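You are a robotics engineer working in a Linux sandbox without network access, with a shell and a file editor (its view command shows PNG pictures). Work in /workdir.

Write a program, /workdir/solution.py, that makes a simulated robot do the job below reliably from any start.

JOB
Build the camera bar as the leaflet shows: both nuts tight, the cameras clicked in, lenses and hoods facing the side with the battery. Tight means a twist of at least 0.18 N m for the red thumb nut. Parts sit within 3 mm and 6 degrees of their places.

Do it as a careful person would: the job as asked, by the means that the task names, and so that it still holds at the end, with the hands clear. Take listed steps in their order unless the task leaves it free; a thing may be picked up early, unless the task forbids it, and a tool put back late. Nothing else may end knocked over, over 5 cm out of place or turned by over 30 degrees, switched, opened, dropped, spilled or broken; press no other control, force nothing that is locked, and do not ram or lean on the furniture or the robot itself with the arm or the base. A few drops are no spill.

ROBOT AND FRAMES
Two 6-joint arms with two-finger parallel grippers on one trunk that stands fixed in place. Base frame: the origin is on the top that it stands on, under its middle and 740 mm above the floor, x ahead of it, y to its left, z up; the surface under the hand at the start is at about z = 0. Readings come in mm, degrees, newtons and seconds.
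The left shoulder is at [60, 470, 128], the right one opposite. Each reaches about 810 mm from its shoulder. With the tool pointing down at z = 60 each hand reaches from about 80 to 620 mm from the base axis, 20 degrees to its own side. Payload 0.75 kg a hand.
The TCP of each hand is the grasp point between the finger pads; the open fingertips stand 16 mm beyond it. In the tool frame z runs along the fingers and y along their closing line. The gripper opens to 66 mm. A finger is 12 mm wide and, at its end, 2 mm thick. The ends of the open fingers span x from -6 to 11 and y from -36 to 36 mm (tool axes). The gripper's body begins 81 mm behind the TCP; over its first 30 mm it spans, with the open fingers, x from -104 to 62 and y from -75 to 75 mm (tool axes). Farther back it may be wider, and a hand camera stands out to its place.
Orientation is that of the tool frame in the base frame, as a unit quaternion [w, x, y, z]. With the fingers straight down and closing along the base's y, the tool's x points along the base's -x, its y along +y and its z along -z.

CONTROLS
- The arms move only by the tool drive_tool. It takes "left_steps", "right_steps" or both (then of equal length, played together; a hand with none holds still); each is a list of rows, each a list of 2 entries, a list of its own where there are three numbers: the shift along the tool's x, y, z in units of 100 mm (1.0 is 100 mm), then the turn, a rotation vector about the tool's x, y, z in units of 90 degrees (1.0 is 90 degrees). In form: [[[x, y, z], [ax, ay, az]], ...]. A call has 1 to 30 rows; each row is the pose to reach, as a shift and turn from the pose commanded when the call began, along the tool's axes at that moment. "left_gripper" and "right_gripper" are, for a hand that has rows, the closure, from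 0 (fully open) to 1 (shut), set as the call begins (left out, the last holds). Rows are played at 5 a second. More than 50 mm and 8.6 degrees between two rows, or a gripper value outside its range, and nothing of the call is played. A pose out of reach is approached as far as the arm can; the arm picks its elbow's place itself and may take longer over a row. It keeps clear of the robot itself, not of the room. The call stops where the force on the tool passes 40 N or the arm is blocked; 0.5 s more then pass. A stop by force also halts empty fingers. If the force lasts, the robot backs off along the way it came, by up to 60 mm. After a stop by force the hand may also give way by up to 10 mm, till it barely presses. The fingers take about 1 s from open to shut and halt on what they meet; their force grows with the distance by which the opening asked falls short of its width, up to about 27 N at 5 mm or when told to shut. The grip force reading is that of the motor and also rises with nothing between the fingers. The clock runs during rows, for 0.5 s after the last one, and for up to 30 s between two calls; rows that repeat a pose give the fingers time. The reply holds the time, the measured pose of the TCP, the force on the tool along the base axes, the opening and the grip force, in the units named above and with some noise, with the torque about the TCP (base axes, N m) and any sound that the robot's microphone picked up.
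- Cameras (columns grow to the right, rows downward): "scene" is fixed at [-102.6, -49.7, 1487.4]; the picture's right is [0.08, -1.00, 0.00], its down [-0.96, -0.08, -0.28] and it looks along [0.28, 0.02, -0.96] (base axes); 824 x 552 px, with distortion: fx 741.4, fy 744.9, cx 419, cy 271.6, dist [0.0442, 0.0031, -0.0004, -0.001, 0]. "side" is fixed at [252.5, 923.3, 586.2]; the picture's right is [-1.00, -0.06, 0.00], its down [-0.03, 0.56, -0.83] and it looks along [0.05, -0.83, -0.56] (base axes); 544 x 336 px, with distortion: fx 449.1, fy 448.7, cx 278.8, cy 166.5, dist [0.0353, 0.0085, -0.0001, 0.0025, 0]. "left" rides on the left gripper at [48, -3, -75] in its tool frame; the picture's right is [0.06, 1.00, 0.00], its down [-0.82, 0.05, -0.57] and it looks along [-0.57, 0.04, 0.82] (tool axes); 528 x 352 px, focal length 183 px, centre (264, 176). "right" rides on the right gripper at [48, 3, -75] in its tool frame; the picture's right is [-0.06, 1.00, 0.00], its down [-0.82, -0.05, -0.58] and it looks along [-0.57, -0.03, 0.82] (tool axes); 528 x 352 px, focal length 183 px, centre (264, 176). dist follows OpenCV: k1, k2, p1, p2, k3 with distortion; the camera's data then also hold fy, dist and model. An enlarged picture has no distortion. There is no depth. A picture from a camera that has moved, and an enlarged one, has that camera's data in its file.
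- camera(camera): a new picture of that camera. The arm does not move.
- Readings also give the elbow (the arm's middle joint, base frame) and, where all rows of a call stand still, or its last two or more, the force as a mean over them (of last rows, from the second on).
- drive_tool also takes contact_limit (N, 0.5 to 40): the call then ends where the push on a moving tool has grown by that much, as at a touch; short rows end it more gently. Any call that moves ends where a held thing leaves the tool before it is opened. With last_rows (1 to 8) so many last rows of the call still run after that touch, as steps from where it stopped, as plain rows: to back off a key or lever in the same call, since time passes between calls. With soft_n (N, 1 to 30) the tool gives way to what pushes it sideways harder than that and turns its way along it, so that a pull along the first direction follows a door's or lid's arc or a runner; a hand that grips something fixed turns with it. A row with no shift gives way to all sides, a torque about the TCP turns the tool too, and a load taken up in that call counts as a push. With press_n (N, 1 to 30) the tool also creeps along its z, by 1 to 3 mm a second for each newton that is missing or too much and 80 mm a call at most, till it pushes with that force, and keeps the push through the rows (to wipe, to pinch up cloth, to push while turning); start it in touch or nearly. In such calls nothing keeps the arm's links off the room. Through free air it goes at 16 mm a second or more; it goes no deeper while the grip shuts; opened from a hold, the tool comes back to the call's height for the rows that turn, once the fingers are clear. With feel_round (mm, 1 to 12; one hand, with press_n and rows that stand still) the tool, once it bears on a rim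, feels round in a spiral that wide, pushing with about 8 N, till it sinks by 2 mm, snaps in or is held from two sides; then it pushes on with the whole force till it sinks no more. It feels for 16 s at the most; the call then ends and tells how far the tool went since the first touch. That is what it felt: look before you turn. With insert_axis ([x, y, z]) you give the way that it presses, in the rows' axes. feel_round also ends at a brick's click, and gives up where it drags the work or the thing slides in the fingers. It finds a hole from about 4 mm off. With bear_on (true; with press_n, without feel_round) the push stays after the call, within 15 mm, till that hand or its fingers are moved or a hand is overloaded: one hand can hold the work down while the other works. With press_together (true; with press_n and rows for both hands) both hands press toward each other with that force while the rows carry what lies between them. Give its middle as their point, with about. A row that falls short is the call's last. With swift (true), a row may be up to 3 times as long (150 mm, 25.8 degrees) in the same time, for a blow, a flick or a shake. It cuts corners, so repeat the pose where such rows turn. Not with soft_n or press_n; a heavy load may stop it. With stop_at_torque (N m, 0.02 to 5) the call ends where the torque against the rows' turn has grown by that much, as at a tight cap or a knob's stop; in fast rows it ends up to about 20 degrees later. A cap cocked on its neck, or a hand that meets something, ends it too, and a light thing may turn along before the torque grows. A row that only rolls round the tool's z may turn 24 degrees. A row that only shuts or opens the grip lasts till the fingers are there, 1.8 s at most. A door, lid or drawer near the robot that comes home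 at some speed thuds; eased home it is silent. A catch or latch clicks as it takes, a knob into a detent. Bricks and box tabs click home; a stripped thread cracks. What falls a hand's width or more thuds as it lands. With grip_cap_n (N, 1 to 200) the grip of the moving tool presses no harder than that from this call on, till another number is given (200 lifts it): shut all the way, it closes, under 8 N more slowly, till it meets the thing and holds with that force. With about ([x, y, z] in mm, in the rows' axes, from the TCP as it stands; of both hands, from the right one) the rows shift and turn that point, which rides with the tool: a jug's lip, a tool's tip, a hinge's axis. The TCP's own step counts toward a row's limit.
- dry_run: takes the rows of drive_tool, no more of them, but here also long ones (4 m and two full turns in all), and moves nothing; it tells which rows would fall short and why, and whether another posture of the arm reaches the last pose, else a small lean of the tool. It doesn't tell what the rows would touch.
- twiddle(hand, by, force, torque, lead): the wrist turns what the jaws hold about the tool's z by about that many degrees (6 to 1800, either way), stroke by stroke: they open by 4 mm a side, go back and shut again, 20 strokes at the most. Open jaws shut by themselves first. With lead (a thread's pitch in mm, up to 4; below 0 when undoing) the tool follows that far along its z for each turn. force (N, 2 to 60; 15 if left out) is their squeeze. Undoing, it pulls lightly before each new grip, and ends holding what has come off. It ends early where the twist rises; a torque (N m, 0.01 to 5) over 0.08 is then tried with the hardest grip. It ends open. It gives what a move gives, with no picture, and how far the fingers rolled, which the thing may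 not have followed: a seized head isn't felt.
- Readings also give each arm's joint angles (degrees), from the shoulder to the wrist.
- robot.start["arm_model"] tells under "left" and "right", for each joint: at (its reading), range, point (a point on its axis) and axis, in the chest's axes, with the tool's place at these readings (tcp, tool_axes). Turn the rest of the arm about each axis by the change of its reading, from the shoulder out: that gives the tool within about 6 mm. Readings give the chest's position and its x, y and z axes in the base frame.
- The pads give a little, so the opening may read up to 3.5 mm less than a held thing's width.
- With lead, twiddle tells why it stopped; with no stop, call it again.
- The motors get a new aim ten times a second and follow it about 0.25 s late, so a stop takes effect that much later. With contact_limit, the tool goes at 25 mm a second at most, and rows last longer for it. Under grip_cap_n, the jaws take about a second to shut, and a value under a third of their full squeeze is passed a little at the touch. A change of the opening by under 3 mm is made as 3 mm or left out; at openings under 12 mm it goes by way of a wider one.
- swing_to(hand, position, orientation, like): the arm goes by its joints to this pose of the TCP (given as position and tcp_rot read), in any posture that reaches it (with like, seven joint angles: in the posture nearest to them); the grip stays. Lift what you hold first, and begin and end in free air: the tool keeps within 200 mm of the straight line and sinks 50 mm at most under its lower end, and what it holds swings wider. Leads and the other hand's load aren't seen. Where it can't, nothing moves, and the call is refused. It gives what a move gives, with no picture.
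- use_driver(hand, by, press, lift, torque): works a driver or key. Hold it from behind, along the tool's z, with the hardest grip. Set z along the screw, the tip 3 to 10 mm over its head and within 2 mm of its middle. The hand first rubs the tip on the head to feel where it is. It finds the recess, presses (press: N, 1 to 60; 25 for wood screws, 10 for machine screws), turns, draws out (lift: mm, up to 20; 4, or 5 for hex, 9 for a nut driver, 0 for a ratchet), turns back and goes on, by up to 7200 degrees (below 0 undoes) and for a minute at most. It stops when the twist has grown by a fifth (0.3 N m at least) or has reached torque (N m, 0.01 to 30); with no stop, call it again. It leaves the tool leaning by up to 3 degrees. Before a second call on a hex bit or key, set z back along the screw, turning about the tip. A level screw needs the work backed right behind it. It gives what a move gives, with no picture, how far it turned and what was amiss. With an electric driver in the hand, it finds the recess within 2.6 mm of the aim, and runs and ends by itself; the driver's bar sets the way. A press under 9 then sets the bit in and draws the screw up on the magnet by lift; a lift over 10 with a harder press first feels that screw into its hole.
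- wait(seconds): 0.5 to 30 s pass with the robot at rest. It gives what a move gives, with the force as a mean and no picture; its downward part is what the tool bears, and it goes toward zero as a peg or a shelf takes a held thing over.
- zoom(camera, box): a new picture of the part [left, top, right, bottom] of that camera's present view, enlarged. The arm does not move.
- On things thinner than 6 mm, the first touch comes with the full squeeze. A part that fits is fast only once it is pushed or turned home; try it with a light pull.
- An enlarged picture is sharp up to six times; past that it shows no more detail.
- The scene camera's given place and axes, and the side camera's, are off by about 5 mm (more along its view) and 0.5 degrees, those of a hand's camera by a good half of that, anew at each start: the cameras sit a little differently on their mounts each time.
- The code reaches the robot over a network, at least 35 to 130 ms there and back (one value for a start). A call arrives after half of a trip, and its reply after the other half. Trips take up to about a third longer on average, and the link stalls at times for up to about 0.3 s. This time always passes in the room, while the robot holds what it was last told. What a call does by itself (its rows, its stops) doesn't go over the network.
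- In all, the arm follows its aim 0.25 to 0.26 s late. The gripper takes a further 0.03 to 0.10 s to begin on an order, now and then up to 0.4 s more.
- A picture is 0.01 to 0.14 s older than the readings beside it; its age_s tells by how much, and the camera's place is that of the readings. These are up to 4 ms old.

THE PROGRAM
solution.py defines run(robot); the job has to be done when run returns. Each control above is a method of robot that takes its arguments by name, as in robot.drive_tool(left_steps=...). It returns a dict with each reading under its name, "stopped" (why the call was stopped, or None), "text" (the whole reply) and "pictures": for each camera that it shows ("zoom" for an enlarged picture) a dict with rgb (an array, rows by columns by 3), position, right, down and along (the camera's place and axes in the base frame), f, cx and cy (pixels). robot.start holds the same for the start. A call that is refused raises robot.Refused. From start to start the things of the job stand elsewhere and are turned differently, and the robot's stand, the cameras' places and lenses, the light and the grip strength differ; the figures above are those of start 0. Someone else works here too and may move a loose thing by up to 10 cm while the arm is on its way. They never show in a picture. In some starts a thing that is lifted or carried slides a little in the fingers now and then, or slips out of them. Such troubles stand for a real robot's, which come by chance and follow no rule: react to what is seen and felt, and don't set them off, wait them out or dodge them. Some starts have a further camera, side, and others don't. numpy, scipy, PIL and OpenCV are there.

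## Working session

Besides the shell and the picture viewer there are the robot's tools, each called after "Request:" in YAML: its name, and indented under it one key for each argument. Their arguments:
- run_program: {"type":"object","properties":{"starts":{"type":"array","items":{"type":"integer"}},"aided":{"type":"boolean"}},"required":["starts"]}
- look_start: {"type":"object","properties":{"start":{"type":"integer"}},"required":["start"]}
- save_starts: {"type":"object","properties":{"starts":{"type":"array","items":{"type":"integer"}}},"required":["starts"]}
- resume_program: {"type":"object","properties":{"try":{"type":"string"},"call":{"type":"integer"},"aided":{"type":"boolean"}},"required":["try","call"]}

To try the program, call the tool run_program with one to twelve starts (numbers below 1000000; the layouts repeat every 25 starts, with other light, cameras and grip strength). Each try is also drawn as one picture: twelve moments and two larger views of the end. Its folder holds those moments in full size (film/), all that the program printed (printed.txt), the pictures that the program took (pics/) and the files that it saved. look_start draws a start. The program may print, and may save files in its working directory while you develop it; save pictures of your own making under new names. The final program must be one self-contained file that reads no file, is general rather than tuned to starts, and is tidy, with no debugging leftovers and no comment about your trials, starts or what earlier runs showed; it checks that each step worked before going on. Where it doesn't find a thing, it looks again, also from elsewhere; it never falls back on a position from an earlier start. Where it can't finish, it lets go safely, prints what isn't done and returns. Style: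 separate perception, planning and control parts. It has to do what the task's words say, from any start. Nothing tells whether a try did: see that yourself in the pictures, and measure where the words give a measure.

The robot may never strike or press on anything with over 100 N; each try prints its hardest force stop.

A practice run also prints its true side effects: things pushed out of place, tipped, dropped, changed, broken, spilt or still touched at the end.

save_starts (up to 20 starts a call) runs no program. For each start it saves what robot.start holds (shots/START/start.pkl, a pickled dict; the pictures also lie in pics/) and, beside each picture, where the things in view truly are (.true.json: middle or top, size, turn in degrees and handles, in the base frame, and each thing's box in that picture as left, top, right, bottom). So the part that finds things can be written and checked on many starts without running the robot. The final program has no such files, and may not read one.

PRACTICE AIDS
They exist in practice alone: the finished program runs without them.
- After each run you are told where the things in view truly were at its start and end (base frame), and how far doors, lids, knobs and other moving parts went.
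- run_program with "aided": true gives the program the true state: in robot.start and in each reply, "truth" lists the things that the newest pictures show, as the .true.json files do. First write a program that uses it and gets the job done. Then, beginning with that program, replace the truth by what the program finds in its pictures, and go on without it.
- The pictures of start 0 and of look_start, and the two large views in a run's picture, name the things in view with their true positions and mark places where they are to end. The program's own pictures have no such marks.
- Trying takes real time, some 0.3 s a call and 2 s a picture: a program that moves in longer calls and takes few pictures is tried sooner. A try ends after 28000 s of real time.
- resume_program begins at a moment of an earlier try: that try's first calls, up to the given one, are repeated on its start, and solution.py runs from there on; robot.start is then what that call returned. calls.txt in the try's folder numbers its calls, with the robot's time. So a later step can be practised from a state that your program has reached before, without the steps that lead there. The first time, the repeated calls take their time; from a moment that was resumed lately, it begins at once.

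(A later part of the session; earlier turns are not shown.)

```bash
cd /workdir && cat src/b_parts.py src/f_world.py
```

```text
# ======================================================================================
# GEOMETRY: the parts, with z up as they are built in, x along the rail and -y to the front
# ======================================================================================

def foot_shape():
    shape = Shape().box((-125, -66, 0), (125, 66, 14), radius=1.6, corner=8.4)
    for x in STUD_X:
        shape.fence((x, RAIL_Y), (10.6, 10.6), (15.3, 15.3), 14, 40, 0.5, 1.7)
    shape.fence((-60, -30), (50.9, 14.9), (53.55, 17.55), 14, 28, 0.1, 1.0)
    return shape.fence((60, -28), (45.9, 25.9), (48.55, 28.55), 14, 24, 0.1, 1.0)


def stud_shape(bottom=100):
    return Shape().rod(0, 0, 2.95, bottom, 125.3).ring(126 * Z, 2.3, count=8)


def rail_shape():
    shape = Shape().box((-134, -18, 0), (134, 18, 12), corner=4)
    for x in PEG_X:
        shape.box((x - 6.9, -6.9, 12), (x + 6.9, 6.9, 21), radius=0.3)
    for x in STUD_X:
        shape.ring(np.array([x, 0, 12.0]), 3.4, inward=True, count=8).ring(np.array([x, 0, 0.0]), 3.4, -Z, True, count=8)
    return shape


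def nut_shape():
    shape = Shape().rod(0, 0, 13, 6, 14).rod(0, 0, 7.5, 0, 6, weight=0.5)
    shape.ring(15 * Z, 12.15, weight=0.6).ring(6 * Z, 12.95, -Z, weight=0.6).ring(0 * Z, 7.5, -Z, weight=0.5)
    return shape.ring(15 * Z, 3.2, inward=True, count=8, weight=2).ring(0 * Z, 3.2, -Z, True, count=8, weight=2)


def cradle_shape():
    shape = Shape().outline((-29.4, -17.4, 0), (29.4, 17.4, 20), radius=0.3, corner=2.2)
    for low, high in (((26.8, -16.8, 0), (28.8, 16.8, 20)), ((-28.8, 14.75, 0), (28.8, 16.8, 20)),
                      ((7.45, -16.8, 0), (28.8, 16.8, 11)), ((-28.8, 7.45, 0), (28.8, 16.8, 11))):
        shape.block(low, high).block(np.multiply(low, (-1, -1, 1)), np.multiply(high, (-1, -1, 1)))
    shape.outline((-26.8, -14.75, 11), (26.8, 14.75, 20), inward=True, sides=0)
    shape.outline((-7.45, -7.45, 0), (7.45, 7.45, 11), inward=True, sides=0, bottom=0)
    for side in (X, -X, Y, -Y):
        along = np.cross(Z, side)
        shape.edge(7.45 * (side - along), 7.45 * (side + along), -side, -Z)
    return shape


def camera_shape(lenses=True):
    shape = Shape().box((-26, -14, 0), (26, 14, 62), radius=4.5, bottom=1.0)
    for x, z, radius in LENSES if lenses else ():
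        shape.ring(np.array([x, -14.3, z]), radius - 1.0, -Y, inward=True, weight=1.5)
    return shape


def hood_shape():
    a, b, wall, roof = 29.4, 24.75, 2.5, 24.8
    shape = Shape().box((-a, -b, roof), (a, b, 27), bottom=0, sides=0).block((-a, b - wall, 0), (a, b, roof))
    shape.edge((wall - a, -b, roof), (a - wall, -b, roof), -Y, -Z).edge((-a, b, 0), (a, b, 0), Y, -Z)
    shape.edge((wall - a, b - wall, 0), (a - wall, b - wall, 0), -Y, -Z)
    for side in (-1, 1):
        outer, inner = side * a, side * (a - wall)
        shape.block((outer, -b, 0), (inner, b, roof))
        shape.edge((outer, -b, 0), (outer, b, 0), side * X, -Z).edge((inner, -b, 0), (inner, b - wall, 0), -side * X, -Z)
        shape.edge((outer, -b, 0), (outer, -b, 27), side * X, -Y).edge((outer, b, 0), (outer, b, 27), side * X, Y)
        shape.edge((inner, -b, 0), (inner, -b, roof), -side * X, -Y)
    return shape


def tray_shape():
    shape = Shape().block((-138, -143, 0), (138, 143, TRAY_FLOOR - 1))
    return shape.fence((0, 0), (136, 141), (140, 145), TRAY_FLOOR, 14, radius=1.5, corner=6)


def leaflet_shape():
    lean = shift(z=6) @ turn(1, 30.5)
    shape = Shape().solid(apply(lean, list(itertools.product((0, 3), (-210, 210), (0, 297)))))
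    for a, b, out in (((0, -210, 0), (0, 210, 0), -Z), ((0, -210, 297), (0, 210, 297), Z),
                      ((0, -210, 0), (0, -210, 297), -Y), ((0, 210, 0), (0, 210, 297), Y)):
        shape.edge(apply(lean, a), apply(lean, b), -lean[:3, 0], lean[:3, :3] @ out)
    return shape.block((20, -210, 0), (190, 210, 4))


def leaflet_boxes():
    sheet = Boxes.between(((-2, -214, 0), (30, 214, 299))).at(shift(z=6) @ turn(1, 30.5))
    return Boxes.join(sheet, Boxes.between(((40, -214, 0), (195, 214, 60)), ((100, -150, 0), (195, 150, 170))))


def finger_shape(opening):
    """Both fingers in the tool's frame, a little larger than they are, for what they hide."""
    shape = Shape()
    outline = [(-6.5, 17.5, -1.2, 3.5), (10, 17.5, -1.2, 3.5), (-22, -25, 2, 23), (22, -25, 2, 23),
               (-32, -50, 4, 29), (31, -48, 4, 29), (-24, -72, 4, 29), (24, -72, 4, 29)]
    for side in (-1, 1):
        shape.solid([(x, side * (opening / 2 + y), z) for x, z, *faces in outline for y in faces])
    return shape


def gripper_boxes(opening):
    """The fingers, the bar that carries them, the motor, the cameras and the wrist in the tool's frame."""
    fingers = [((x0, side * (opening / 2 + inner), z0), (x1, side * (opening / 2 + outer), z1)) for side in (-1, 1)
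               for x0, x1, inner, outer, z0, z1 in (
                   (-6, 9.5, 0, 4.5, 11, 16), (-8, 11, 0.5, 7, 6, 11), (-10, 12, 1, 10, 0, 6), (-14, 15, 1.5, 15, -10, 0),
                   (-18, 18, 2.5, 20, -20, -10), (-24, 24, 3.5, 26.5, -35, -20), (-30, 30, 5, 27, -62, -35),
                   (-22, 21, 5, 27, -71, -62))]
    return Boxes.between(*fingers, ((-22, -76, -96), (20, 76, -71)), ((-30, -54, -116), (26, 54, -80)),
                         ((-40, -38, -133), (28, 38, -85)), ((-113, -24, -141), (-38, 24, -94)),
                         ((20, -10, -92), (63, 10, -70)), ((-32, -32, -225), (32, 32, -133)))


RAIL_Y, STUD_X, PEG_X, TRAY_FLOOR = 36.0, (-56.0, 56.0), (-110.0, 0.0, 110.0), 4.0
LENSES = ((-7.0, 36.0, 10.0), (13.0, 44.0, 5.5), (13.0, 30.0, 5.5))
HALF_TURN = [np.eye(4), turn(2, 180)]
QUARTER_TURNS = [turn(2, angle) for angle in (0, 90, 180, 270)]
LYING = {"up": np.eye(4), "front": turn(0, 90), "back": turn(0, -90), "over": turn(0, 180),
         "left": turn(1, -90), "right": turn(1, 90)}

# Redness, blueness, their spread, and by how much a thing of the colour is at least lighter than what is round it.
COLOURS = {"grey": (0.0, 0.0, 0.13, -9), "dark": (0.0, 0.02, 0.13, -9), "white": (0.0, 0.0, 0.11, 0.35),
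           "metal": (0.0, 0.03, 0.11, 0.3), "cork": (0.1, -0.17, 0.13, -9), "orange": (0.52, -0.68, 0.24, -9),
           "red": (0.75, -0.1, 0.36, -9), "blue": (-0.52, 0.6, 0.36, -9), "green": (-0.48, -0.22, 0.27, -9)}
# The ranges of redness, blueness and lightness against what is round it that a colour has in a hand's close view.
ANY, GREYISH = (-9, 9), ((-0.2, 0.27), (-0.35, 0.25))
CLOSE_COLOURS = {"dark": (*GREYISH, (-9, 0.3)), "white": (*GREYISH, (0, 9)), "metal": (*GREYISH, (0.05, 9)),
                 "orange": ((0.3, 9), (-9, -0.35), ANY), "red": ((0.33, 9), (-0.55, 9), ANY),
                 "green": ((-9, -0.05), (-9, 0), ANY), "blue": ((-9, 0.1), (-0.15, 9), ANY)}


class Kind:
    """A kind of thing: its looks, the turns that leave it the same, how it can lie and the room it takes.

    rests names the ways to lie, the usual ones first; spans are its boxes' corners, if one box is too coarse.
    lookalikes are the turns that only its spots tell apart: (point, normal) pairs where it lacks its colour.
    """

    def __init__(self, name, shape, colour, count, symmetries, rests=("up",), spans=None, lookalikes=(), spots=(), usual=1):
        self.name, self.shape, self.colour, self.count, self.symmetries = name, shape, colour, count, symmetries
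        self.spots, self.usual = np.array(spots, float).reshape(-1, 2, 3), usual
        edges = shape.edges
        reach = edges[:, 12:13] * (1 - np.abs(unit(edges[:, 3:6] - edges[:, :3])))
        ends = np.vstack([edges[:, k:k + 3] + side * reach for k in (0, 3) for side in (-1, 1)] + [shape.points])
        self.low, self.high = ends.min(axis=0), ends.max(axis=0)
        self.middle, self.size = (self.low + self.high) / 2, self.high - self.low
        self.boxes = spans if isinstance(spans, Boxes) else Boxes.between(*(spans or [(self.low, self.high)]))
        self.rests = {name: shift(z=self.height(LYING[name]) / 2) @ LYING[name] @ shift(*-self.middle) for name in rests}
        self.lookalikes = [np.eye(4)] + [self.about_middle(turn(axis, 180)) for axis in lookalikes]

    def about_middle(self, spin):
        return shift(*self.middle) @ spin @ shift(*-self.middle)

    def height(self, pose):
        return np.abs(pose[2, :3]) @ self.size

    def resting(self, rest, x, y, z, yaw):
        """The pose of the thing lying on the level z with its middle over (x, y)."""
        return shift(x, y, z) @ turn(2, yaw) @ self.rests[rest]

    def levelled(self, pose, z):
        """The nearest pose at which the thing lies flat on the level z."""
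        up = np.eye(3)[np.abs(pose[2, :3]).argmax()]
        up = pose[:3, :3] @ up * np.sign(pose[2, :3] @ up)
        flat = frame(cv2.Rodrigues(unit(np.cross(up, Z)) * np.radians(tilt_between(up, Z)))[0] @ pose[:3, :3], 0.0)
        return shift(*apply(pose, self.middle)[:2], z + self.height(flat) / 2) @ flat @ shift(*-self.middle)

    def alike(self, pose, other):
        """Of the poses that look like this one, the nearest to the other."""
        return max((pose @ s for s in self.symmetries), key=lambda p: np.trace(p[:3, :3].T @ other[:3, :3]))


FOOT = Kind("foot", foot_shape(), "grey", 1, [np.eye(4)], spans=[
    ((-125, -66, 0), (125, 66, 14)), ((-113.6, -47.6, 14), (-6.4, -12.4, 28)), ((11.4, -56.6, 14), (108.6, 0.6, 24)),
    *(((x - 15.3, RAIL_Y - 15.3, 14), (x + 15.3, RAIL_Y + 15.3, 40)) for x in STUD_X)])
TRAY = Kind("tray", tray_shape(), "cork", 2, HALF_TURN, spans=[
    ((-140, -145, 0), (140, 145, TRAY_FLOOR)), *(((136 * s, -145, 0), (140 * s, 145, 15)) for s in (-1, 1)),
    *(((-140, 141 * s, 0), (140, 145 * s, 15)) for s in (-1, 1))])
LEAFLET = Kind("leaflet", leaflet_shape(), "paper", 1, [np.eye(4)], spans=leaflet_boxes())
HOLDER = Kind("holder", Shape().fence((0, 0), (11, 11), (15, 15), 0, 24), "cork", 2, QUARTER_TURNS)
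UPRIGHT = Kind("upright", stud_shape().box((-10, -10, 0), (10, 10, 100), radius=0.3), "metal", 2, QUARTER_TURNS,
               ["up", "front"], [((-10, -10, 0), (10, 10, 100)), ((-3, -3, 100), (3, 3, 126))])
RAIL = Kind("rail", rail_shape(), "dark", 1, HALF_TURN, ["up", "front", "over"],
            [((-134, -18, 0), (134, 18, 12)), *(((x - 7, -7, 12), (x + 7, 7, 21)) for x in PEG_X)])
NUT = Kind("nut", nut_shape(), "red", 2, [turn(2, angle) for angle in range(0, 360, 15)], ["up", "over", "front"],
           Boxes.join(*(Boxes.between(((-12.6, -5.3, 0), (12.6, 5.3, 15))).at(turn(2, a)) for a in (0, 45, 90, 135))))
CRADLE = Kind("cradle", cradle_shape(), "dark", 3, HALF_TURN, ["up", "over", "front", "left"])
CAMERA = Kind("camera", camera_shape(False), "white", 3, [np.eye(4)], ["front", "up", "left"], lookalikes=(0, 1, 2),
              spots=[((x, -14, z), -Y) for x, z, _ in LENSES], usual=3)
HOOD = Kind("hood", hood_shape(), "orange", 3, [np.eye(4)], ["up", "over", "back", "front", "left", "right"],
            lookalikes=(2,), spots=[((x, -24.75, 8), -Y) for x in (-12, 0, 12)])
BATTERY = Kind("battery", Shape().box((-50, -14, 0), (50, 14, 64), radius=4.8), "blue", 1, [np.eye(4)],
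               ["up", "front", "back", "left"], lookalikes=(2,), spots=[((x, 14, 40), Y) for x in (-25, 0, 25)])
RECORDER = Kind("recorder", Shape().box((-45, -25, 0), (45, 25, 28), radius=2.5), "green", 1, HALF_TURN,
                ["up", "front"])
# What tells the ends of a kind apart, and the length of the body that is much the same both ways round.
ENDS = {UPRIGHT: (stud_shape(), 100.0), NUT: (Shape().ring(0 * Z, 7.5, -Z), 15.0)}
PARTS = [RAIL, HOOD, BATTERY, RECORDER, NUT, CRADLE, CAMERA, UPRIGHT]


class Step:
    """One step of the leaflet: a kind of part, its place in the foot's frame and the steps whose parts carry it.

    depth is how far it goes down from where it first meets them, and proud how far it stays up till it is screwed
    or clicked home. entry is its pose in the place's frame when it is let go, and snug how far it is drawn to the
    front, against a wall, on its way down. lean is how far the hand may be from upright, and gate how far in front
    of the place it comes down and leaves again. thing is the part once it sits there, turns how far it has been
    screwed on, and fast tells that it is home.
    """

    def __init__(self, kind, place, depth, carriers=(), proud=0.0, entry=np.eye(4), snug=0.0, lean=50.0, gate=0.0):
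        self.kind, self.place, self.depth, self.carriers = kind, place, depth, list(carriers)
        self.proud, self.entry, self.snug, self.lean, self.gate = proud, entry, snug, lean, gate
        self.thing, self.turns, self.fast = None, 0.0, False


def leaflet_steps():
    """The steps in their order. The finished bar is in the hand's way for the last two, which go in tipped forward."""
    uprights = [Step(UPRIGHT, shift(x, RAIL_Y, 14), 26) for x in STUD_X]
    rail = Step(RAIL, shift(0, RAIL_Y, 114), 26, uprights)
    nuts = [Step(NUT, shift(x, RAIL_Y, 126), 14, [upright], proud=6, lean=16) for x, upright in zip(STUD_X, uprights)]
    cradles = [Step(CRADLE, shift(x, RAIL_Y, 126), 9, [rail]) for x in PEG_X]
    cameras = [Step(CAMERA, cradle.place @ shift(z=11), 9, [cradle], proud=2) for cradle in cradles]
    hoods = [Step(HOOD, camera.place @ shift(0, -7.6, 37.2), 25, [camera], snug=1) for camera in cameras]
    recorder = Step(RECORDER, shift(60, -28, 14), 10, entry=shift(y=-21.5) @ turn(0, 19) @ shift(y=25))
    battery = Step(BATTERY, shift(-60, -30, 14), 10, entry=shift(0, -11.5, 4) @ turn(0, 14) @ shift(y=14),
                   snug=2.5, lean=62, gate=30)
    return [*uprights, rail, *nuts, *cradles, *cameras, *hoods, recorder, battery]


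# ======================================================================================
# PLANNING: what stands where
# ======================================================================================

class Thing:
    """A thing that lies flat on a level, or askew if that is None.

    votes tell how well each of its kind's lookalikes suits what has been seen, familiar that there is little doubt
    about how it lies, and vetted that it has been made sure that a hand can still take it when its turn comes.
    """

    def __init__(self, kind, pose, level):
        self.kind, self.pose, self.level = kind, pose, level
        self.votes, self.familiar, self.vetted = np.zeros(len(kind.lookalikes)), False, False

    @property
    def middle(self):
        return apply(self.pose, self.kind.middle)

    @property
    def options(self):
        """The lookalikes that it may still be."""
        return [k for k, votes in enumerate(self.votes) if votes > self.votes.max() - 1.0]

    @property
    def levelled(self):
        return self.pose if self.level is None else self.kind.levelled(self.pose, self.level)

    def found_at(self, pose, level):
        """Takes the pose that a close look has shown; if that is quite another, the votes so far are void."""
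        pose = self.kind.alike(pose, self.pose)
        if gap_between(self.pose, pose)[1] > 45:
            self.votes[:] = 0.0
        self.pose, self.level, self.familiar = pose, level, True

    def vote(self, votes):
        """Takes in votes, and takes the thing to be turned as the best lookalike; tells that turn."""
        alikes, votes = self.kind.lookalikes, self.votes + votes
        best, votes = alikes[votes.argmax()], np.maximum(votes - votes.max(), -2.5)
        self.pose = self.pose @ best
        self.votes = np.array([votes[np.argmin([np.abs(best @ a - b).max() for b in alikes])] for a in alikes])
        return best


class World:
    """The things that have been found, the build's steps, and the room that the robot must keep out of.

    doubted holds things that were not there when a hand came, missed the place where each kind was last lost, and
    shunned the (hand, pose) pairs that led to mishaps. side and far tell how far to the right and ahead the room is free.
    """

    TABLE = Boxes.between(((-400, -900, -100), (1100, 900, 0)))
    UNKNOWN = Boxes.between(((0, -400, 0), (700, 400, 120)), ((200, -600, 0), (700, 600, 120)))
    MAST = Boxes.between(((-52, -52, 0), (52, 52, 45)), ((-300, -32, 0), (32, 32, 900)))

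    def __init__(self, kinematics):
        self.kinematics, self.steps = kinematics, leaflet_steps()
        self.clear()

    def clear(self):
        self.things, self.doubted, self.shunned, self.missed = [], [], [], {}
        self.surveyed, self.side, self.far = False, 580.0, 660.0

    def of(self, *kinds):
        return [thing for thing in self.things if thing.kind in kinds]

    def add(self, kind, pose):
        """Notes a thing; as it stands on the table, the wall can only begin beyond it."""
        middle, flat = apply(pose, kind.middle), np.abs(pose[2, :3]).max() > 0.998
        self.things.append(Thing(kind, pose, 0.0 if kind in (FOOT, TRAY, LEAFLET) else self.level_at(middle) if flat else None))
        self.side = max(self.side, -middle[1] + 50)
        self.far = max(self.far, pose[0, 3] + 200 if kind is LEAFLET else middle[0] + 45)
        return self.things[-1]

    def lose(self, thing):
        self.things.remove(thing)
        if thing.familiar:
            self.missed[thing.kind] = thing.middle

    def forget(self, thing):
        self.lose(thing)
        self.doubted.append(thing)

    def doubt_at(self, kind, point):
        """What speaks against a thing at a point: vain looks there, a loss far from it, or the foot without a loss."""
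        letdowns = sum(thing.kind is kind and np.linalg.norm(thing.middle - point) < 15 for thing in self.doubted)
        away = np.hypot(*(self.missed.get(kind, point) - point)[:2])
        on_foot = kind not in self.missed and self.level_at(point) > TRAY_FLOOR
        return 0.15 * (letdowns + np.clip(away / 150 - 0.8, 0, 1) + on_foot)

    def lacking(self, kinds):
        """How many things are yet to be found of each of these kinds that is not complete."""
        return {kind: kind.count - len(self.of(kind)) for kind in kinds if len(self.of(kind)) < kind.count}

    @property
    def foot(self):
        return self.of(FOOT)[0]

    @property
    def built(self):
        return [self.foot] + [step.thing for step in self.steps if step.thing]

    @property
    def next_step(self):
        return next((step for step in self.steps if not step.fast), None)

    @property
    def exposed(self):
        """The steps whose parts are only put on, with nothing on them yet, so that they could be knocked off."""
        covered = [carrier for step in self.steps if step.thing for carrier in step.carriers]
        return [step for step in self.steps
                if step.thing and (step.kind in (CRADLE, HOOD) or not step.fast) and step not in covered]

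    def reopen(self, step):
        self.lose(step.thing)
        step.thing, step.turns, step.fast = None, 0.0, False

    def loose(self, *kinds):
        return [thing for thing in self.of(*kinds) if thing not in self.built]

    @staticmethod
    def move(things, pose):
        """Moves the first of some things to a pose, and the others with it."""
        change = pose @ np.linalg.inv(things[0].pose)
        for thing in things:
            thing.pose = change @ thing.pose

    @staticmethod
    def shape_of(things):
        """Some things as one shape, in the frame of the first."""
        shape = Shape()
        for thing in things:
            shape.add(thing.kind.shape, inverse(things[0].pose) @ thing.pose)
        return shape

    def place_of(self, step):
        """Where a step's part goes, given how the parts that carry it sit."""
        nominal = self.foot.pose @ step.place
        if not step.carriers or not all(carrier.thing for carrier in step.carriers):
            return nominal
        places = [c.kind.alike(c.thing.pose, self.foot.pose @ c.place) @ inverse(c.place) @ step.place for c in step.carriers]
        if step.kind is RAIL:
            a, b = (apply(c.thing.pose, (0, 0, 126)) for c in step.carriers)
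            return shift(*(a + b) / 2 - 26 * Z) @ turn(2, np.degrees(np.arctan2(*(b - a)[1::-1])))
        if step.kind is NUT:
            return frame(nominal[:3, :3], places[0][:3, 3])
        return places[0]

    def last_step(self, kind):
        return [step for step in self.steps if step.kind is kind][-1]

    def boxes_before(self, step):
        """The room that the parts will take which have yet to be built in before a step."""
        return [early.kind.boxes.at(self.foot.pose @ early.place) for early in self.steps[:self.steps.index(step)]
                if not early.thing]

    def gate_of(self, step):
        """The shift from a step's place to where the hand comes down."""
        return shift(*-step.gate * self.foot.pose[:3, 1])

    def level_at(self, point):
        """The height of what a thing would lie on at a point."""
        for kind, half, level in ((FOOT, (122, 63), 14.0), (TRAY, (138, 143), TRAY_FLOOR)):
            if any((np.abs(apply(inverse(thing.pose), point)[:2]) < half).all() for thing in self.of(kind)):
                return level
        return 0.0

    def level_under(self, thing):
        """The height from which a thing rises, though it may lean on something."""
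        if thing.level is not None:
            return thing.level
        return max(self.level_at(thing.middle), thing.middle[2] - thing.kind.height(thing.pose) / 2 - 12)

    def overlaps(self, thing, pose):
        """Whether a thing at a pose would be where another part is known to be."""
        boxes = thing.kind.boxes.at(pose)
        return any(other.familiar and boxes.clearance(other.kind.boxes.at(other.pose)) < -9
                   for other in self.loose(thing.kind) if other is not thing)

    def spots(self, step):
        """Poses all over that part of the table and the trays which the hands reach well."""
        points = itertools.product(range(90, 500, step), range(-440, 441, step))
        return np.array([shift(x, y, self.level_at((x, y, 0))) for x, y in points])

    def near(self, point, distance):
        return [thing for thing in self.things
                if np.linalg.norm(thing.middle - point) < distance + np.linalg.norm(thing.kind.size) / 2]

    def shapes_near(self, point, *without, within=150):
        """The (shape, pose) pairs that may hide what is at a point."""
        return [(thing.kind.shape, thing.pose) for thing in self.near(point, within) if thing not in without]

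    def obstacles(self, *without):
        """The table first, the robot's mast, the room beyond the table, and the things."""
        wall = Boxes.between(((-400, -self.side - 200, 0), (1100, -self.side, 1200)), ((self.far, -900, 0), (1100, 900, 1200)))
        return Boxes.join(self.TABLE, self.MAST, wall, *(() if self.surveyed else (self.UNKNOWN,)),
                          *(thing.kind.boxes.at(thing.pose) for thing in self.things if thing not in without))
```

```bash
cd /workdir && cat src/g_planner.py src/h_vantage.py
```

```text
# ======================================================================================
# PLANNING: ways through the room
# ======================================================================================

class Router:
    """Plans one arm's ways among fixed boxes, with the boxes that ride on its tool."""

    def __init__(self, kinematics, in_hand, obstacles):
        self.kinematics, self.in_hand = kinematics, in_hand
        self.obstacles, self.base = obstacles, kinematics.base()

    def clearance(self, joints, enough=30.0):
        body = self.kinematics.body(joints, self.in_hand)
        return np.minimum(body.clearance(self.obstacles, enough), self.own_room(joints, enough))

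    def own_room(self, joints, enough):
        """How far the hand keeps from the base of its own arm."""
        return self.in_hand.at(self.kinematics.forward(joints)).clearance(self.base, enough)

    @staticmethod
    def stride(a, b):
        """About how far the hand's farthest corner moves between joint angles, in mm."""
        return np.linalg.norm((a - b) * (9, 9, 7, 4, 4, 2), axis=-1)

    def route(self, start, goal, trail=()):
        """Joint angles from the start to the goal, with straight stretches between them, or None.

        trail holds joint angles by which the arm has come, and which may lead it out again.
        """
        for clear in (24.0, 13.0, 6.0):
            way = self._route(start, goal, trail, clear)
            if way is not None:
                return way
        return None

    def _route(self, start, goal, trail, clear):
        """A way that keeps so many mm clear; near its two ends it may be as tight as they are."""
        ends = np.array([start, goal])
        tools, tight = self.kinematics.forward(ends), self.clearance(ends)

        def free(a, b):
            joints = np.linspace(a, b, int(self.stride(a, b) / 14) + 2)
            away = np.linalg.norm(self.kinematics.forward(joints)[:, None, :3, 3] - tools[:, :3, 3], axis=-1)
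            needed = np.minimum((np.minimum(tight, clear) - 1.5 + 0.25 * np.maximum(away - 45, 0)).min(axis=1), clear)
            return (self.clearance(joints) >= needed).all()

        if free(start, goal):
            return ends
        random = np.random.default_rng(0)
        exits = [shift(*far * way) @ tool for tool in tools for far in (45, 85, 145) for way in
                 (Z, -tool[:3, 2], *(turn(2, yaw_of(tool) + angle)[:3, 0] + 0.05 * Z for angle in range(0, 360, 45)))]
        lifted = [end - (0, up, bend, 0, -0.5 * (up + bend), 0)
                  for end in ends for up in (8, 18, 32, 46) for bend in (-15, 0, 20)]
        swung = [end + (waist, 0, 0, 0, 0, 0) for end in ends for waist in (-60, -30, 30, 60)]
        nodes = np.vstack([self.kinematics.solve(np.array(exits)), lifted, swung, *trail])
        least = min(tight.min() - 1.5, clear)
        for spread in (0, 20) if clear < 10 else (0,):
            stray = nodes[random.integers(len(nodes), size=3 * spread)] + random.normal(0, spread, (3 * spread, 6))
            nodes = np.vstack([nodes, stray])
            nodes = nodes[(self.kinematics.room(nodes) > -2) & (self.clearance(nodes) > least)]
            way = self._search(np.vstack([ends, nodes]), least, free)
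            if way is not None:
                return way
        return None

    def _search(self, nodes, least, free):
        """The shortest way from the first node to the second whose stretches prove free.

        While none does, ever more points of all long stretches are tried at once for the least clearance.
        """
        lengths, proven = self.stride(nodes[:, None], nodes) + 60.0, set()
        for attempt in range(200):
            share = {6: 0.5, 12: 0.27, 18: 0.73, 40: 0.13, 50: 0.87}.get(attempt)
            if share:
                a, b = np.nonzero(np.triu(lengths > 250))
                hit = self.clearance(nodes[a] + share * (nodes[b] - nodes[a]), least + 1) < least
                lengths[a[hit], b[hit]] = lengths[b[hit], a[hit]] = 0.0
            before = dijkstra(lengths, indices=1, return_predecessors=True)[1]
            if before[0] < 0:
                return None
            way = [0]
            while way[-1] != 1:
                way.append(before[way[-1]])
            for a, b in sorted(set(zip(way, way[1:])) - proven, key=lambda pair: lengths[pair]):
                if not free(nodes[a], nodes[b]):
                    lengths[a, b] = lengths[b, a] = 0.0
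                    break
                proven.add((a, b))
            else:
                return nodes[way]
        return None


# ======================================================================================
# PLANNING: grasps, and where to set a part down to grasp it anew
# ======================================================================================

PINCH = 9.0 * Z

# For each kind: the axis along which the fingers close, its width there, and the points to pinch, best first.
GRIPS = {
    UPRIGHT: [(1, 20.0, [(0, 0, 78), (0, 0, 58)])],
    RAIL: [(1, 36.0, [(0, 0, 9.5), (0, 0, 11), (0, 0, 12.5), (0, 0, 13.5)])],
    NUT: [(1, 25.5, [(0, 0, 10), (0, 0, 12), (0, 0, 5)])],
    CRADLE: [(1, 34.8, [(0, 0, 11), (0, 0, 14), (0, 0, 7), (14, 0, 11)]), (0, 58.8, [(0, 0, 13), (0, 0, 10), (0, 0, 7)])],
    CAMERA: [(0, 52.0, [(0, 0, 42), (0, 0, 31), (0, 0, 20)]), (1, 28.0, [(0, 0, 44), (0, 0, 31), (0, 0, 18)])],
    HOOD: [(0, 58.8, [(0, 4, 15), (0, 4, 11)])],
    BATTERY: [(1, 28.0, [(x, 0, 50) for x in (5, 0, 10, 15, 20)] + [(0, 0, 32), (0, 0, 14)])],
    RECORDER: [(1, 50.0, [(0, 0, 20)] + [(x, 0, 22.5) for x in (0, 12, 6, 18)] + [(0, 0, 8)])],
}
AWKWARD_GRIPS = {CAMERA: [(2, 62.0, [(0, 0, 31)])], HOOD: [(1, 49.5, [(0, 0, 19)])], BATTERY: [(2, 64.0, [(0, 0, 32)])]}


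class Grasp:
    """A pose of the tool in a part's frame, with the part's width between the fingers."""

    def __init__(self, pose, width, cost=0.0):
        self.pose, self.width, self.cost = pose, width, cost
        self.opening = min(width + 9.0, 66.0)


def grasps_of(kind, awkward):
    """The grasps all round a kind; the awkward ones, across it or by the fingertips, are for where there is little room."""
    angles = [a + b for a in (0, 90, 180, 270) for b in (0, 5, 10, 15, 22, 30, 38, 45, 52, 60, 68, 75, 80, 85)]
    grasps = []
    for order, (axis, width, points) in enumerate(GRIPS[kind] + awkward * AWKWARD_GRIPS.get(kind, [])):
        across, cost = (turn(2, 90), np.eye(4), turn(0, 90))[axis], 0.4 * order if order < len(GRIPS[kind]) else 3.0
        for (rank, point), angle, flip in itertools.product(enumerate(points), angles, (0, 180)):
            pose = shift(*point) @ across @ turn(1, angle) @ turn(2, flip) @ shift(*-PINCH)
            for back in (0, 5, 10) if awkward else (0,):
                if not back or (np.abs(apply(pose, (0, 0, 11 - back)) - kind.middle) < kind.size / 2).all():
                    grasps.append(Grasp(pose @ shift(z=-back), width, cost + 0.25 * rank + 0.4 * back))
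    return grasps


class Transfer:
    """One carry: the hand takes the part, seen as lying at start, with a grasp and sets it down at end."""

    def __init__(self, hand, grasp, start, end, last, cost):
        self.hand, self.grasp, self.start, self.end, self.last, self.cost = hand, grasp, start, end, last, cost


class Station:
    """A pose at which a part is taken or set down, with the cost of each hand and grasp there.

    rise is how far the part is lifted there, back how far the open hand draws back, tilt how far it may lean,
    and gate a shift by which the lifted part comes in. With skew, the fingers may come askew by so many degrees,
    and turn the part as they shut.
    """

    RISE, CLEAR = 34.0, 34.0

    def __init__(self, planner, pose, rise=RISE, back=42.0, tilt=62.0, weight=1.0, gate=np.eye(4), skew=0.0):
        self.planner, self.rise, self.back, self.gate, self.checked = planner, rise, back, gate, False
        kind = planner.kind
        skews = [np.eye(4)] + [kind.about_middle(turn(axis, side * skew)) for axis in range(3) for side in (-1, 1) if skew]
        self.poses = np.array([pose @ change @ symmetry for change in skews for symmetry in kind.symmetries])
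        self.tools = self.poses[:, None] @ planner.poses
        self.costs = np.full((len(HANDS),) + self.tools.shape[:2], np.inf)
        lean = np.degrees(np.arccos(np.clip(-self.tools[..., 2, 2], -1, 1)))
        askew = np.abs(self.tools[..., :3, 1] @ pose[:3, :3]).max(axis=-1) < 0.999
        usable = (lean <= tilt) & (np.abs(self.tools[..., 2, 1]) < 0.6)
        usable[len(kind.symmetries):] &= askew[len(kind.symmetries):]
        tools = self.tools[usable]
        lever = apply(pose, kind.middle) - tools[:, :3, 3] - tools[:, :3, :3] @ PINCH
        cost = weight * (lean[usable] / 35) ** 2 + np.linalg.norm(lever[:, :2], axis=1) / 25 + 4.0 * askew[usable] * bool(skew)
        for index, hand in enumerate(HANDS):
            kinematics = planner.world.kinematics[hand]
            room = kinematics.room(kinematics.solve(self.key_poses(tools)))
            strain = np.maximum(1 - room[0] / 22, 0) ** 2 * 1.5
            self.costs[index][usable] = np.where(room.min(axis=0) > 1.5, cost + strain, np.inf)
            self.costs[index] += 1.2 * sum(np.maximum(1 - self.distances(tool) / 36, 0)
                                           for used, tool in planner.world.shunned if used == hand) ** 2

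    def distances(self, tool):
        """How far each grasp's tool is from a pose, a degree counting for about as much as a mm."""
        return np.linalg.norm((self.tools - tool)[..., :3, :] * (50, 50, 50, 1), axis=(-2, -1))

    def key_poses(self, tools):
        keys = [tools, tools @ shift(z=-self.back), shift(z=self.rise) @ tools]
        return np.array(keys + [self.gate @ key for key in keys[1:] if self.gate[:3, 3].any()])

    def check(self, obstacles, least=1.0):
        """Rules out the grasps with which the robot's boxes come nearer than least to an obstacle or the parked arm.

        Those that leave the fingers little room get dearer, and so do those near the base, which the robot may refuse.
        """
        self.checked, planner = True, self.planner
        part, play = planner.kind.boxes.at(self.poses[0]), 0.9 if planner.daring else 1.9
        for (index, hand), opening in itertools.product(enumerate(HANDS), set(planner.openings)):
            which = np.isfinite(self.costs[index]) & (planner.openings == opening)
            if not which.any():
                continue
            tools, fingers = self.tools[which], gripper_boxes(opening)
            router = Router(planner.world.kinematics[hand], fingers, Boxes.join(obstacles, planner.parked[hand]))
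            keys = self.key_poses(tools)
            between = np.concatenate([keys, [tools @ shift(z=-self.back / 2), shift(z=self.rise / 2) @ tools]])
            joints = router.kinematics.solve(between)
            free = (router.clearance(joints).min(axis=0) > least) & (fingers.at(tools).clearance(part) > play)
            roomy = fingers.grown(np.array([4, 4, -1])).at(tools).clearance(obstacles[1:])
            cramped = np.clip(-roomy / 4, 0, 1) + (4 - router.own_room(joints[:3], 40.0).min(axis=0) / 10) ** 2
            self.costs[index][which] += np.where(free, cramped, np.inf)

    def favour(self, hand, tool):
        """Makes all grasps dearer but those of this hand with the tool near this pose."""
        self.costs += 1.5
        self.costs[HANDS.index(hand)] -= np.clip(1.5 - self.distances(tool) / 12, 0, 1.5)

    @property
    def best(self):
        """The cost of each hand and grasp with the best of the part's symmetries."""
        return self.costs.min(axis=1).ravel()


class GraspPlanner:
    """Finds the cheapest chain of carries that brings a part to a step's place.

    held is the hand and grasp that have it now. The first carry only sets the part aside if its step is not yet due,
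    or if it is held and still not plain which way round it is. daring is 1 to allow awkward grasps and little
    room, and 2 to allow skew fingers too.
    """

    REGRASP = 3.0

    def __init__(self, world, thing, step, parked, held=None, daring=0):
        self.world, self.thing, self.kind, self.step = world, thing, thing.kind, step
        self.parked, self.held, self.daring, self.unsure = parked, held, daring, len(thing.options) > 1
        self.early = step is not world.next_step or bool(held) and self.unsure
        self.grasps = ([held[1]] if held else []) + grasps_of(thing.kind, daring > 0)
        self.poses = np.array([grasp.pose for grasp in self.grasps])
        self.openings = np.array([grasp.opening for grasp in self.grasps])
        self.own = np.tile([grasp.cost for grasp in self.grasps], len(HANDS))
        self.future = Boxes.join(world.obstacles(thing), *world.boxes_before(step))

    def hemmed_in(self):
        """Whether the room and the grown build will leave hardly any grasp, even with all loose parts gone."""
        start, world = Station(self, self.thing.pose), self.world
        start.check(Boxes.join(world.obstacles(*world.loose(*PARTS)), *world.boxes_before(self.step)))
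        return np.isfinite(start.costs).sum() < 6

    def plan(self, near=None):
        """The first carry of the best chain, or None; near is a hand and a pose that it had better keep."""
        if self.held:
            start, first = None, np.full(len(self.own), np.inf)
            first[HANDS.index(self.held[0]) * len(self.grasps)] = 0.0
        else:
            start = Station(self, self.thing.pose, skew=13.0 * (self.daring > 1 and self.kind is not NUT))
            start.check(self.world.obstacles(self.thing))
            if near:
                start.favour(*near)
            first = start.best
            if self.unsure:
                covers_spots = np.abs(self.poses[:, :3, 1] @ self.kind.spots[0, 1]) > 0.7
                first += 6.0 * np.tile(covers_spots, len(HANDS))
        if not np.isfinite(first).any():
            return None
        step = self.step
        goal = Station(self, self.world.place_of(step) @ step.entry, step.depth + 10, Station.CLEAR, step.lean, 2.0,
                       self.world.gate_of(step))
        goal.check(self.future, -1.0 if self.daring else 1.0)
        direct = None if self.early else self.chain(start, first, goal, [])
        return direct if direct and direct.cost <= 5 else self.chain(start, first, goal, self.free_stations())

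    def chain(self, start, first, goal, stations):
        """The first carry of the best chain by way of up to three stations, which are checked only as they are used."""
        fresh = np.tile(np.where((np.arange(len(self.grasps)) == 0) & bool(self.held), np.inf, 0.0), len(HANDS))
        while True:
            values, chain = goal.best + self.own, []
            costs = np.array([station.best for station in stations]).reshape(-1, len(values))
            for level in range(3 if stations else 0):
                onward = costs + values + fresh
                via = costs + onward.min(axis=1, keepdims=True) + self.REGRASP + self.own
                if self.early and level == 2:
                    values = np.full(len(values), np.inf)
                chain.insert(0, (via.min(axis=0) < values, via.argmin(axis=0), onward.argmin(axis=1)))
                values = np.minimum(values, via.min(axis=0))
            choice = int(np.argmin(first + values))
            if not np.isfinite(first[choice] + values[choice]):
                return None
            used, link = [], choice
            for better, station, onward in chain:
                if better[link]:
                    used.append(stations[station[link]])
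                    link = onward[station[link]]
            if all(station.checked for station in used):
                break
            next(station for station in used if not station.checked).check(self.future)
        hand, grasp = divmod(choice, len(self.grasps))
        start, end = (s and s.poses[s.costs[hand, :, grasp].argmin()] for s in (start, (used + [goal])[0]))
        return Transfer(HANDS[hand], self.grasps[grasp], start, end, not used, first[choice] + values[choice])

    def free_stations(self):
        """Stations at free spots of the table and the trays, for the ways in which the part stands well."""
        kind, world = self.kind, self.world
        fixed = Boxes.join(world.obstacles(self.thing)[1:], *(arm.base() for arm in world.kinematics.values()))
        spots = world.spots(20)
        on_pocket = world.foot.pose @ shift(-25, -30, 28)
        stations = [Station(self, on_pocket)] if kind is RAIL and kind.boxes.at(on_pocket).clearance(fixed) > -1 else []
        overturns = [alike for alike in kind.lookalikes if alike[2, 2] < 0]
        for rest, overturn in itertools.product(kind.rests.values(), [np.eye(4)] + overturns):
            if self.worth_resting(rest @ overturn):
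                for yaw in range(0, 360 // len(kind.symmetries), 30):
                    poses = spots @ turn(2, yaw) @ rest @ overturn
                    room = kind.boxes.at(poses).clearance(fixed.above(TRAY_FLOOR + 1), 60.0)
                    stations += [Station(self, poses[k]) for k in self.spread_out(spots, room)]
        return stations

    def worth_resting(self, lying):
        """Whether to set the part down in this way: upright or as it lies, or any way while it is far from upright."""
        up = self.thing.pose[2, :3]
        return (lying[2, 2] > 0.9 or lying[2, :3] @ up > 0.9 or up[2] < (0.3 if self.daring else -0.3)
                or self.kind is CAMERA and lying[2, 1] > 0.9)

    @staticmethod
    def spread_out(spots, room):
        """The roomiest spots near some points between and before the arms."""
        chosen = set()
        for point in ((200, 0), (170, -130), (170, 130), (330, -200), (330, 200), (380, -370), (380, 370)):
            merit = np.where(room > 14, room - 0.25 * np.linalg.norm(spots[:, :2, 3] - point, axis=1), -np.inf)
            if np.isfinite(merit.max()):
                chosen.add(int(merit.argmax()))
        return chosen


# ======================================================================================
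# PLANNING: where to look from
# ======================================================================================

def vantages(router, mount, point, distances, clear, slant=55):
    """Joint angles with which the hand's camera sees a point over its fingers, with so many mm of room."""
    random, count = np.random.default_rng(0), 1500
    angles = random.uniform((0, 180 - slant, 0), (360, 180, 360), (count, 3))
    sights = frame(Rotation.from_euler("ZYZ", angles, degrees=True).as_matrix(), point)
    sights[:, :3, 3] -= sights[:, :3, 2] * random.uniform(*distances, (count, 1))
    joints = router.kinematics.solve(sights @ turn(0, -17) @ inverse(mount))
    joints = joints[router.kinematics.room(joints) > 8]
    return joints[router.clearance(joints, clear + 1) > clear]


def showings(router, thing, grasp, view):
    """Joint angles with which a held thing turns the side with its spots to a fixed camera, high over the table."""
    kinematics = router.kinematics
    joints = np.random.default_rng(0).uniform((-90, -40, 26, -100, 12, -160), (90, 25, 90, 100, 80, 160), (40000, 6))
    joints = joints[kinematics.room(joints) > 3]
    poses = kinematics.forward(joints) @ inverse(grasp.pose)
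    middles, normals = poses[:, :3, 3], poses[:, :3, :3] @ thing.kind.spots[0, 1]
    facing = (unit(view.pose[:3, 3] - middles) * normals).sum(axis=1)
    good = (facing > 0.7) & (middles[:, 0] > 160) & (middles[:, 2] < 860) & view.inside(view.project(middles)[0], 70)
    joints, poses = joints[good], poses[good]
    free = router.clearance(joints) > 29
    joints, poses = joints[free][:150], poses[free][:150]
    hand = gripper_boxes(grasp.width)
    bare = [not kinematics.body(q, hand).shape().hides(view.pose[:3, 3], apply(pose, thing.kind.spots.sum(axis=1))).any()
            for q, pose in zip(joints, poses)]
    return joints[np.array(bare, bool)]


def nut_stroke(router, place):
    """Joint angles along the longest clockwise roll of the hand round a nut's place, with the least lean that will do."""
    kinematics, best = router.kinematics, np.zeros((0, 6))
    away = place[:2, 3] - kinematics.shoulder[:2, 3]
    facing = shift(*place[:3, 3]) @ turn(2, np.degrees(np.arctan2(away[1], away[0])))
    for lean in range(0, 21, 2):
        tool = facing @ shift(z=11.5 + lean / 12) @ turn(1, 180 - lean) @ shift(*-PINCH)
        joints = np.repeat(kinematics.solve(np.array([tool, tool @ shift(z=-30)]))[:, None], 33, axis=1)
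        joints[..., 5] = np.linspace(-160, 160, 33)
        blocked = ((kinematics.room(joints) < 4) | (router.clearance(joints) < 0.5)).any(axis=0)
        ends = np.flatnonzero(np.r_[True, blocked, True])
        longest = np.diff(ends).argmax()
        best = max(best, joints[0, ends[longest]:ends[longest + 1] - 1], key=len)
        if len(best) > 17:
            break
    return best


def unloading(router, held, spots):
    """The tool's pose that brings the boxes held in it down over one of some spots, as flat and as free as can be."""
    spins = np.array([turn(2, yaw) @ turn(1, 180 + lean) for yaw in range(0, 360, 45) for lean in range(-45, 46, 15)])
    lowest, own = ((spins[:, 2, :3] @ boxes.shape().points.T).min(axis=1) for boxes in (router.in_hand, held))
    tilts = np.degrees(np.arccos(np.abs(spins[:, 2, :3] @ held.poses[0, :3, :3]).max(axis=1).clip(0, 1)))
    tools = (spots[:, None] @ frame(spins[:, :3, :3], np.outer(2 - lowest, Z))).reshape(-1, 4, 4)
    costs = np.tile(own - lowest + tilts / 4, len(spots))
    joints = router.kinematics.solve(np.array([tools, shift(z=40) @ tools]))
    good = np.flatnonzero((router.kinematics.room(joints) > 10).all(axis=0))
    good = good[np.argsort(costs[good])[:1500]]
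    above_floor = Router(router.kinematics, router.in_hand, router.obstacles.above(TRAY_FLOOR + 1))
    room = above_floor.clearance(joints[:, good]).min(axis=0)
    return tools[good[np.where(room > 8, costs[good] - room / 3, np.inf).argmin()]] if (room > 8).any() else None


class HoleSearch:
    """Where an opening is likely to be, round where it was seen, given the spots at which a part did not go in.

    drift is how far from its aim the part tends to land.
    """

    def __init__(self):
        self.spots = np.array(list(itertools.product(np.linspace(-4, 4, 21), repeat=2)))
        self.expected, self.untried = np.exp(-0.5 * (self.spots ** 2).sum(axis=1) / 1.3 ** 2), np.ones(len(self.spots))
        self.drift = np.zeros(2)

    def nearness(self, spots):
        return np.exp(-(np.linalg.norm(self.spots - spots[:, None], axis=-1) / 1.1) ** 4)

    @property
    def aim(self):
        return self.spots[(self.nearness(self.spots) @ (self.expected * self.untried)).argmax()] - self.drift

    def rule_out(self, landings):
        """Takes in where the part has come to rest on the rim, pushed lightly at first and then harder."""
        self.drift = self.drift + 0.4 * np.clip(landings[0] - self.aim - self.drift, -2, 2)
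        self.untried *= 1 - 0.9 * self.nearness(np.array(landings)).max(axis=0)

    def fade(self):
        """Makes the tries so far count for less, as the opening is to be seen anew."""
        self.untried **= 0.85
```

```bash
cd /workdir && cp -r src dev/src_046 && awk 'length>120 && !/# DEV$/ {print FILENAME":"FNR":"$0}' src/*.py | sed 's/^src\///'
```

```text
b_parts.py:23:        shape.ring(np.array([x, 0, 12.0]), 3.4, inward=True, count=8).ring(np.array([x, 0, 0.0]), 3.4, -Z, True, count=8)
b_parts.py:61:        shape.edge((outer, -b, 0), (outer, b, 0), side * X, -Z).edge((inner, -b, 0), (inner, b - wall, 0), -side * X, -Z)
b_parts.py:100:                   (-6, 9.5, 0, 4.5, 11, 16), (-8, 11, 0.5, 7, 6, 11), (-10, 12, 1, 10, 0, 6), (-14, 15, 1.5, 15, -10, 0),
b_parts.py:133:    def __init__(self, name, shape, colour, count, symmetries, rests=("up",), spans=None, lookalikes=(), spots=(), usual=1):
b_parts.py:142:        self.rests = {name: shift(z=self.height(LYING[name]) / 2) @ LYING[name] @ shift(*-self.middle) for name in rests}
c_vision.py:207:    world = (contour.points[chosen] @ pose[:3, :3].T) @ spins.transpose(0, 2, 1) + (pose[:3, 3] + twists[:, :3])[:, None]
c_vision.py:258:        return max((cls(views, shape, guess, doubt, others, start=start) for start in starts), key=lambda fit: fit.credit)
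c_vision.py:312:        return contour.match(view, self.fit.pose, 1.0)[1] @ weight > (0.3 if self.kind is NUT else 0.45) * (weight.sum() + 2.0)
c_vision.py:315:        """For each way to lie and each half turn, the pose near a point that suits the wide view best, in their order."""
e_survey.py:148:        marked = [(mark - self.doubt_at(kind, apply(pose, kind.middle)), pose) for mark, pose in marked if mark is not None]
e_survey.py:156:        """(kind, pose) pairs for up to so many things of each wanted kind that earn a least mark, the clearest first."""
f_world.py:51:    shunned the (hand, pose) pairs that led to mishaps. side and far tell how far to the right and ahead the room is free.
f_world.py:72:        self.things.append(Thing(kind, pose, 0.0 if kind in (FOOT, TRAY, LEAFLET) else self.level_at(middle) if flat else None))
f_world.py:143:        places = [c.kind.alike(c.thing.pose, self.foot.pose @ c.place) @ inverse(c.place) @ step.place for c in step.carriers]
f_world.py:197:        wall = Boxes.between(((-400, -self.side - 200, 0), (1100, -self.side, 1200)), ((self.far, -900, 0), (1100, 900, 1200)))
g_planner.py:107:    CRADLE: [(1, 34.8, [(0, 0, 11), (0, 0, 14), (0, 0, 7), (14, 0, 11)]), (0, 58.8, [(0, 0, 13), (0, 0, 10), (0, 0, 7)])],
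g_planner.py:125:    """The grasps all round a kind; the awkward ones, across it or by the fingertips, are for where there is little room."""
g_planner.py:158:        skews = [np.eye(4)] + [kind.about_middle(turn(axis, side * skew)) for axis in range(3) for side in (-1, 1) if skew]
g_planner.py:168:        cost = weight * (lean[usable] / 35) ** 2 + np.linalg.norm(lever[:, :2], axis=1) / 25 + 4.0 * askew[usable] * bool(skew)
h_vantage.py:31:    bare = [not kinematics.body(q, hand).shape().hides(view.pose[:3, 3], apply(pose, thing.kind.spots.sum(axis=1))).any()
h_vantage.py:37:    """Joint angles along the longest clockwise roll of the hand round a nut's place, with the least lean that will do."""
k_arm.py:141:            stretches.append(self.kinematics.solve(np.array([nudged(start, twist * (k + 1) / count) for k in range(count)])))
k_arm.py:190:        """Bends an arm that is all but straight, dipping the hand a little; a rising one folds the elbow the wrong way."""
l_eyes.py:41:        return self.link.call("zoom", camera=camera, box=[int(round(v)) for v in (*corner, *corner + size)])["pictures"]["zoom"]
l_eyes.py:50:        return self._noted(View(self._zoom(camera, np.clip((low + high - size) / 2, 0, view.size - size), size)), camera)
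l_eyes.py:60:        corners = itertools.product(*(np.linspace(a, b, n) for a, b, n in zip(low, np.maximum(high - size, low), counts)))
l_eyes.py:84:        return {hand: Boxes.join(arm.kinematics.body(self.PARKED[arm.hand], gripper_boxes(arm.OPEN)), arm.kinematics.base())
m_scout.py:35:            if all(seen) and after.score > 0.8 * before.score and np.less(gap_between(before.pose, after.pose), (1.0, 0.5)).all():
m_scout.py:53:            novelty = np.minimum(novelty, np.linalg.norm((choices - choices[index]) * (1, 1.5, 1.5, 0.6, 1, 0.3), axis=1))
m_scout.py:98:            fit = Fit.anywhere(around, shape, world.foot.levelled, np.diag([spread, spread, 1, 0.2, 0.2, spread / 4]) ** 2)
m_scout.py:147:                if kind is UPRIGHT and pose[2, 2] > 0.99 and not any(t.kind is HOLDER for t in world.near(pose[:3, 3], 0)):
m_scout.py:185:            fit = Fit([wide], other.kind.shape, other.levelled, Lie.FLAT / 2, self.world.shapes_near(other.middle, other))
m_scout.py:206:        views = [self.eyes.wide(arm.hand), self.eyes.close(arm.hand, apply(arm.thing.pose, arm.thing.kind.shape.points))]
m_scout.py:227:            fit = Fit.closely([view.around(thing.middle, 80, 0.7), view], thing.kind.shape, thing.pose, np.diag([5, 5, 4, 1, 1, 1]) ** 2)
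m_scout.py:260:        fit = Fit.closely(views, stud_shape(112), upright.pose, doubt, [(nut.kind.shape, nut.pose) for nut in self.world.of(NUT)])
m_scout.py:269:            [(x, y, z) for x in step.kind.size[0] / 2 * np.array([-1, 1]) for y in step.kind.size[1] / 2 * np.array([-1, 1])
n_skills.py:24:            planner = GraspPlanner(self.world, thing, step, self.mover.parked_bodies(), arm and (arm.hand, arm.grasp), daring)
n_skills.py:39:            if self.holder(thing) or not vetted and GraspPlanner(self.world, thing, own, self.mover.parked_bodies()).hemmed_in():
n_skills.py:64:        neighbours = [(np.linalg.norm(other.middle - point), other) for point in [place] + [thing.middle for thing in things]
n_skills.py:107:            if transfer.hand == arm.hand and np.less(gap_between(tool, transfer.start @ transfer.grasp.pose), (12, 12)).all():
n_skills.py:188:        target = targets[np.where(arm.kinematics.room(joints) > 0, self.mover.router(arm).clearance(joints, 9.0), -99).argmax()]
n_skills.py:214:            good = (arm.kinematics.room(joints) > -2) & (router.clearance(joints) > min(router.clearance(arm.joints), 3.0) - 1)
n_skills.py:309:        """Where the hand stands to take aim: over the place, but with a nut so far back that the stud shows, if it can."""
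n_skills.py:363:        self.handler.move(arm, shift(z={NUT: 4, BATTERY: 0}.get(step.kind, -4)) @ seat @ arm.grasp.pose, pace=5, free=False)
n_skills.py:452:        """Rolls the hand on in small steps, till the twist is ample or the fingers slip; tells whether it was enough."""
```

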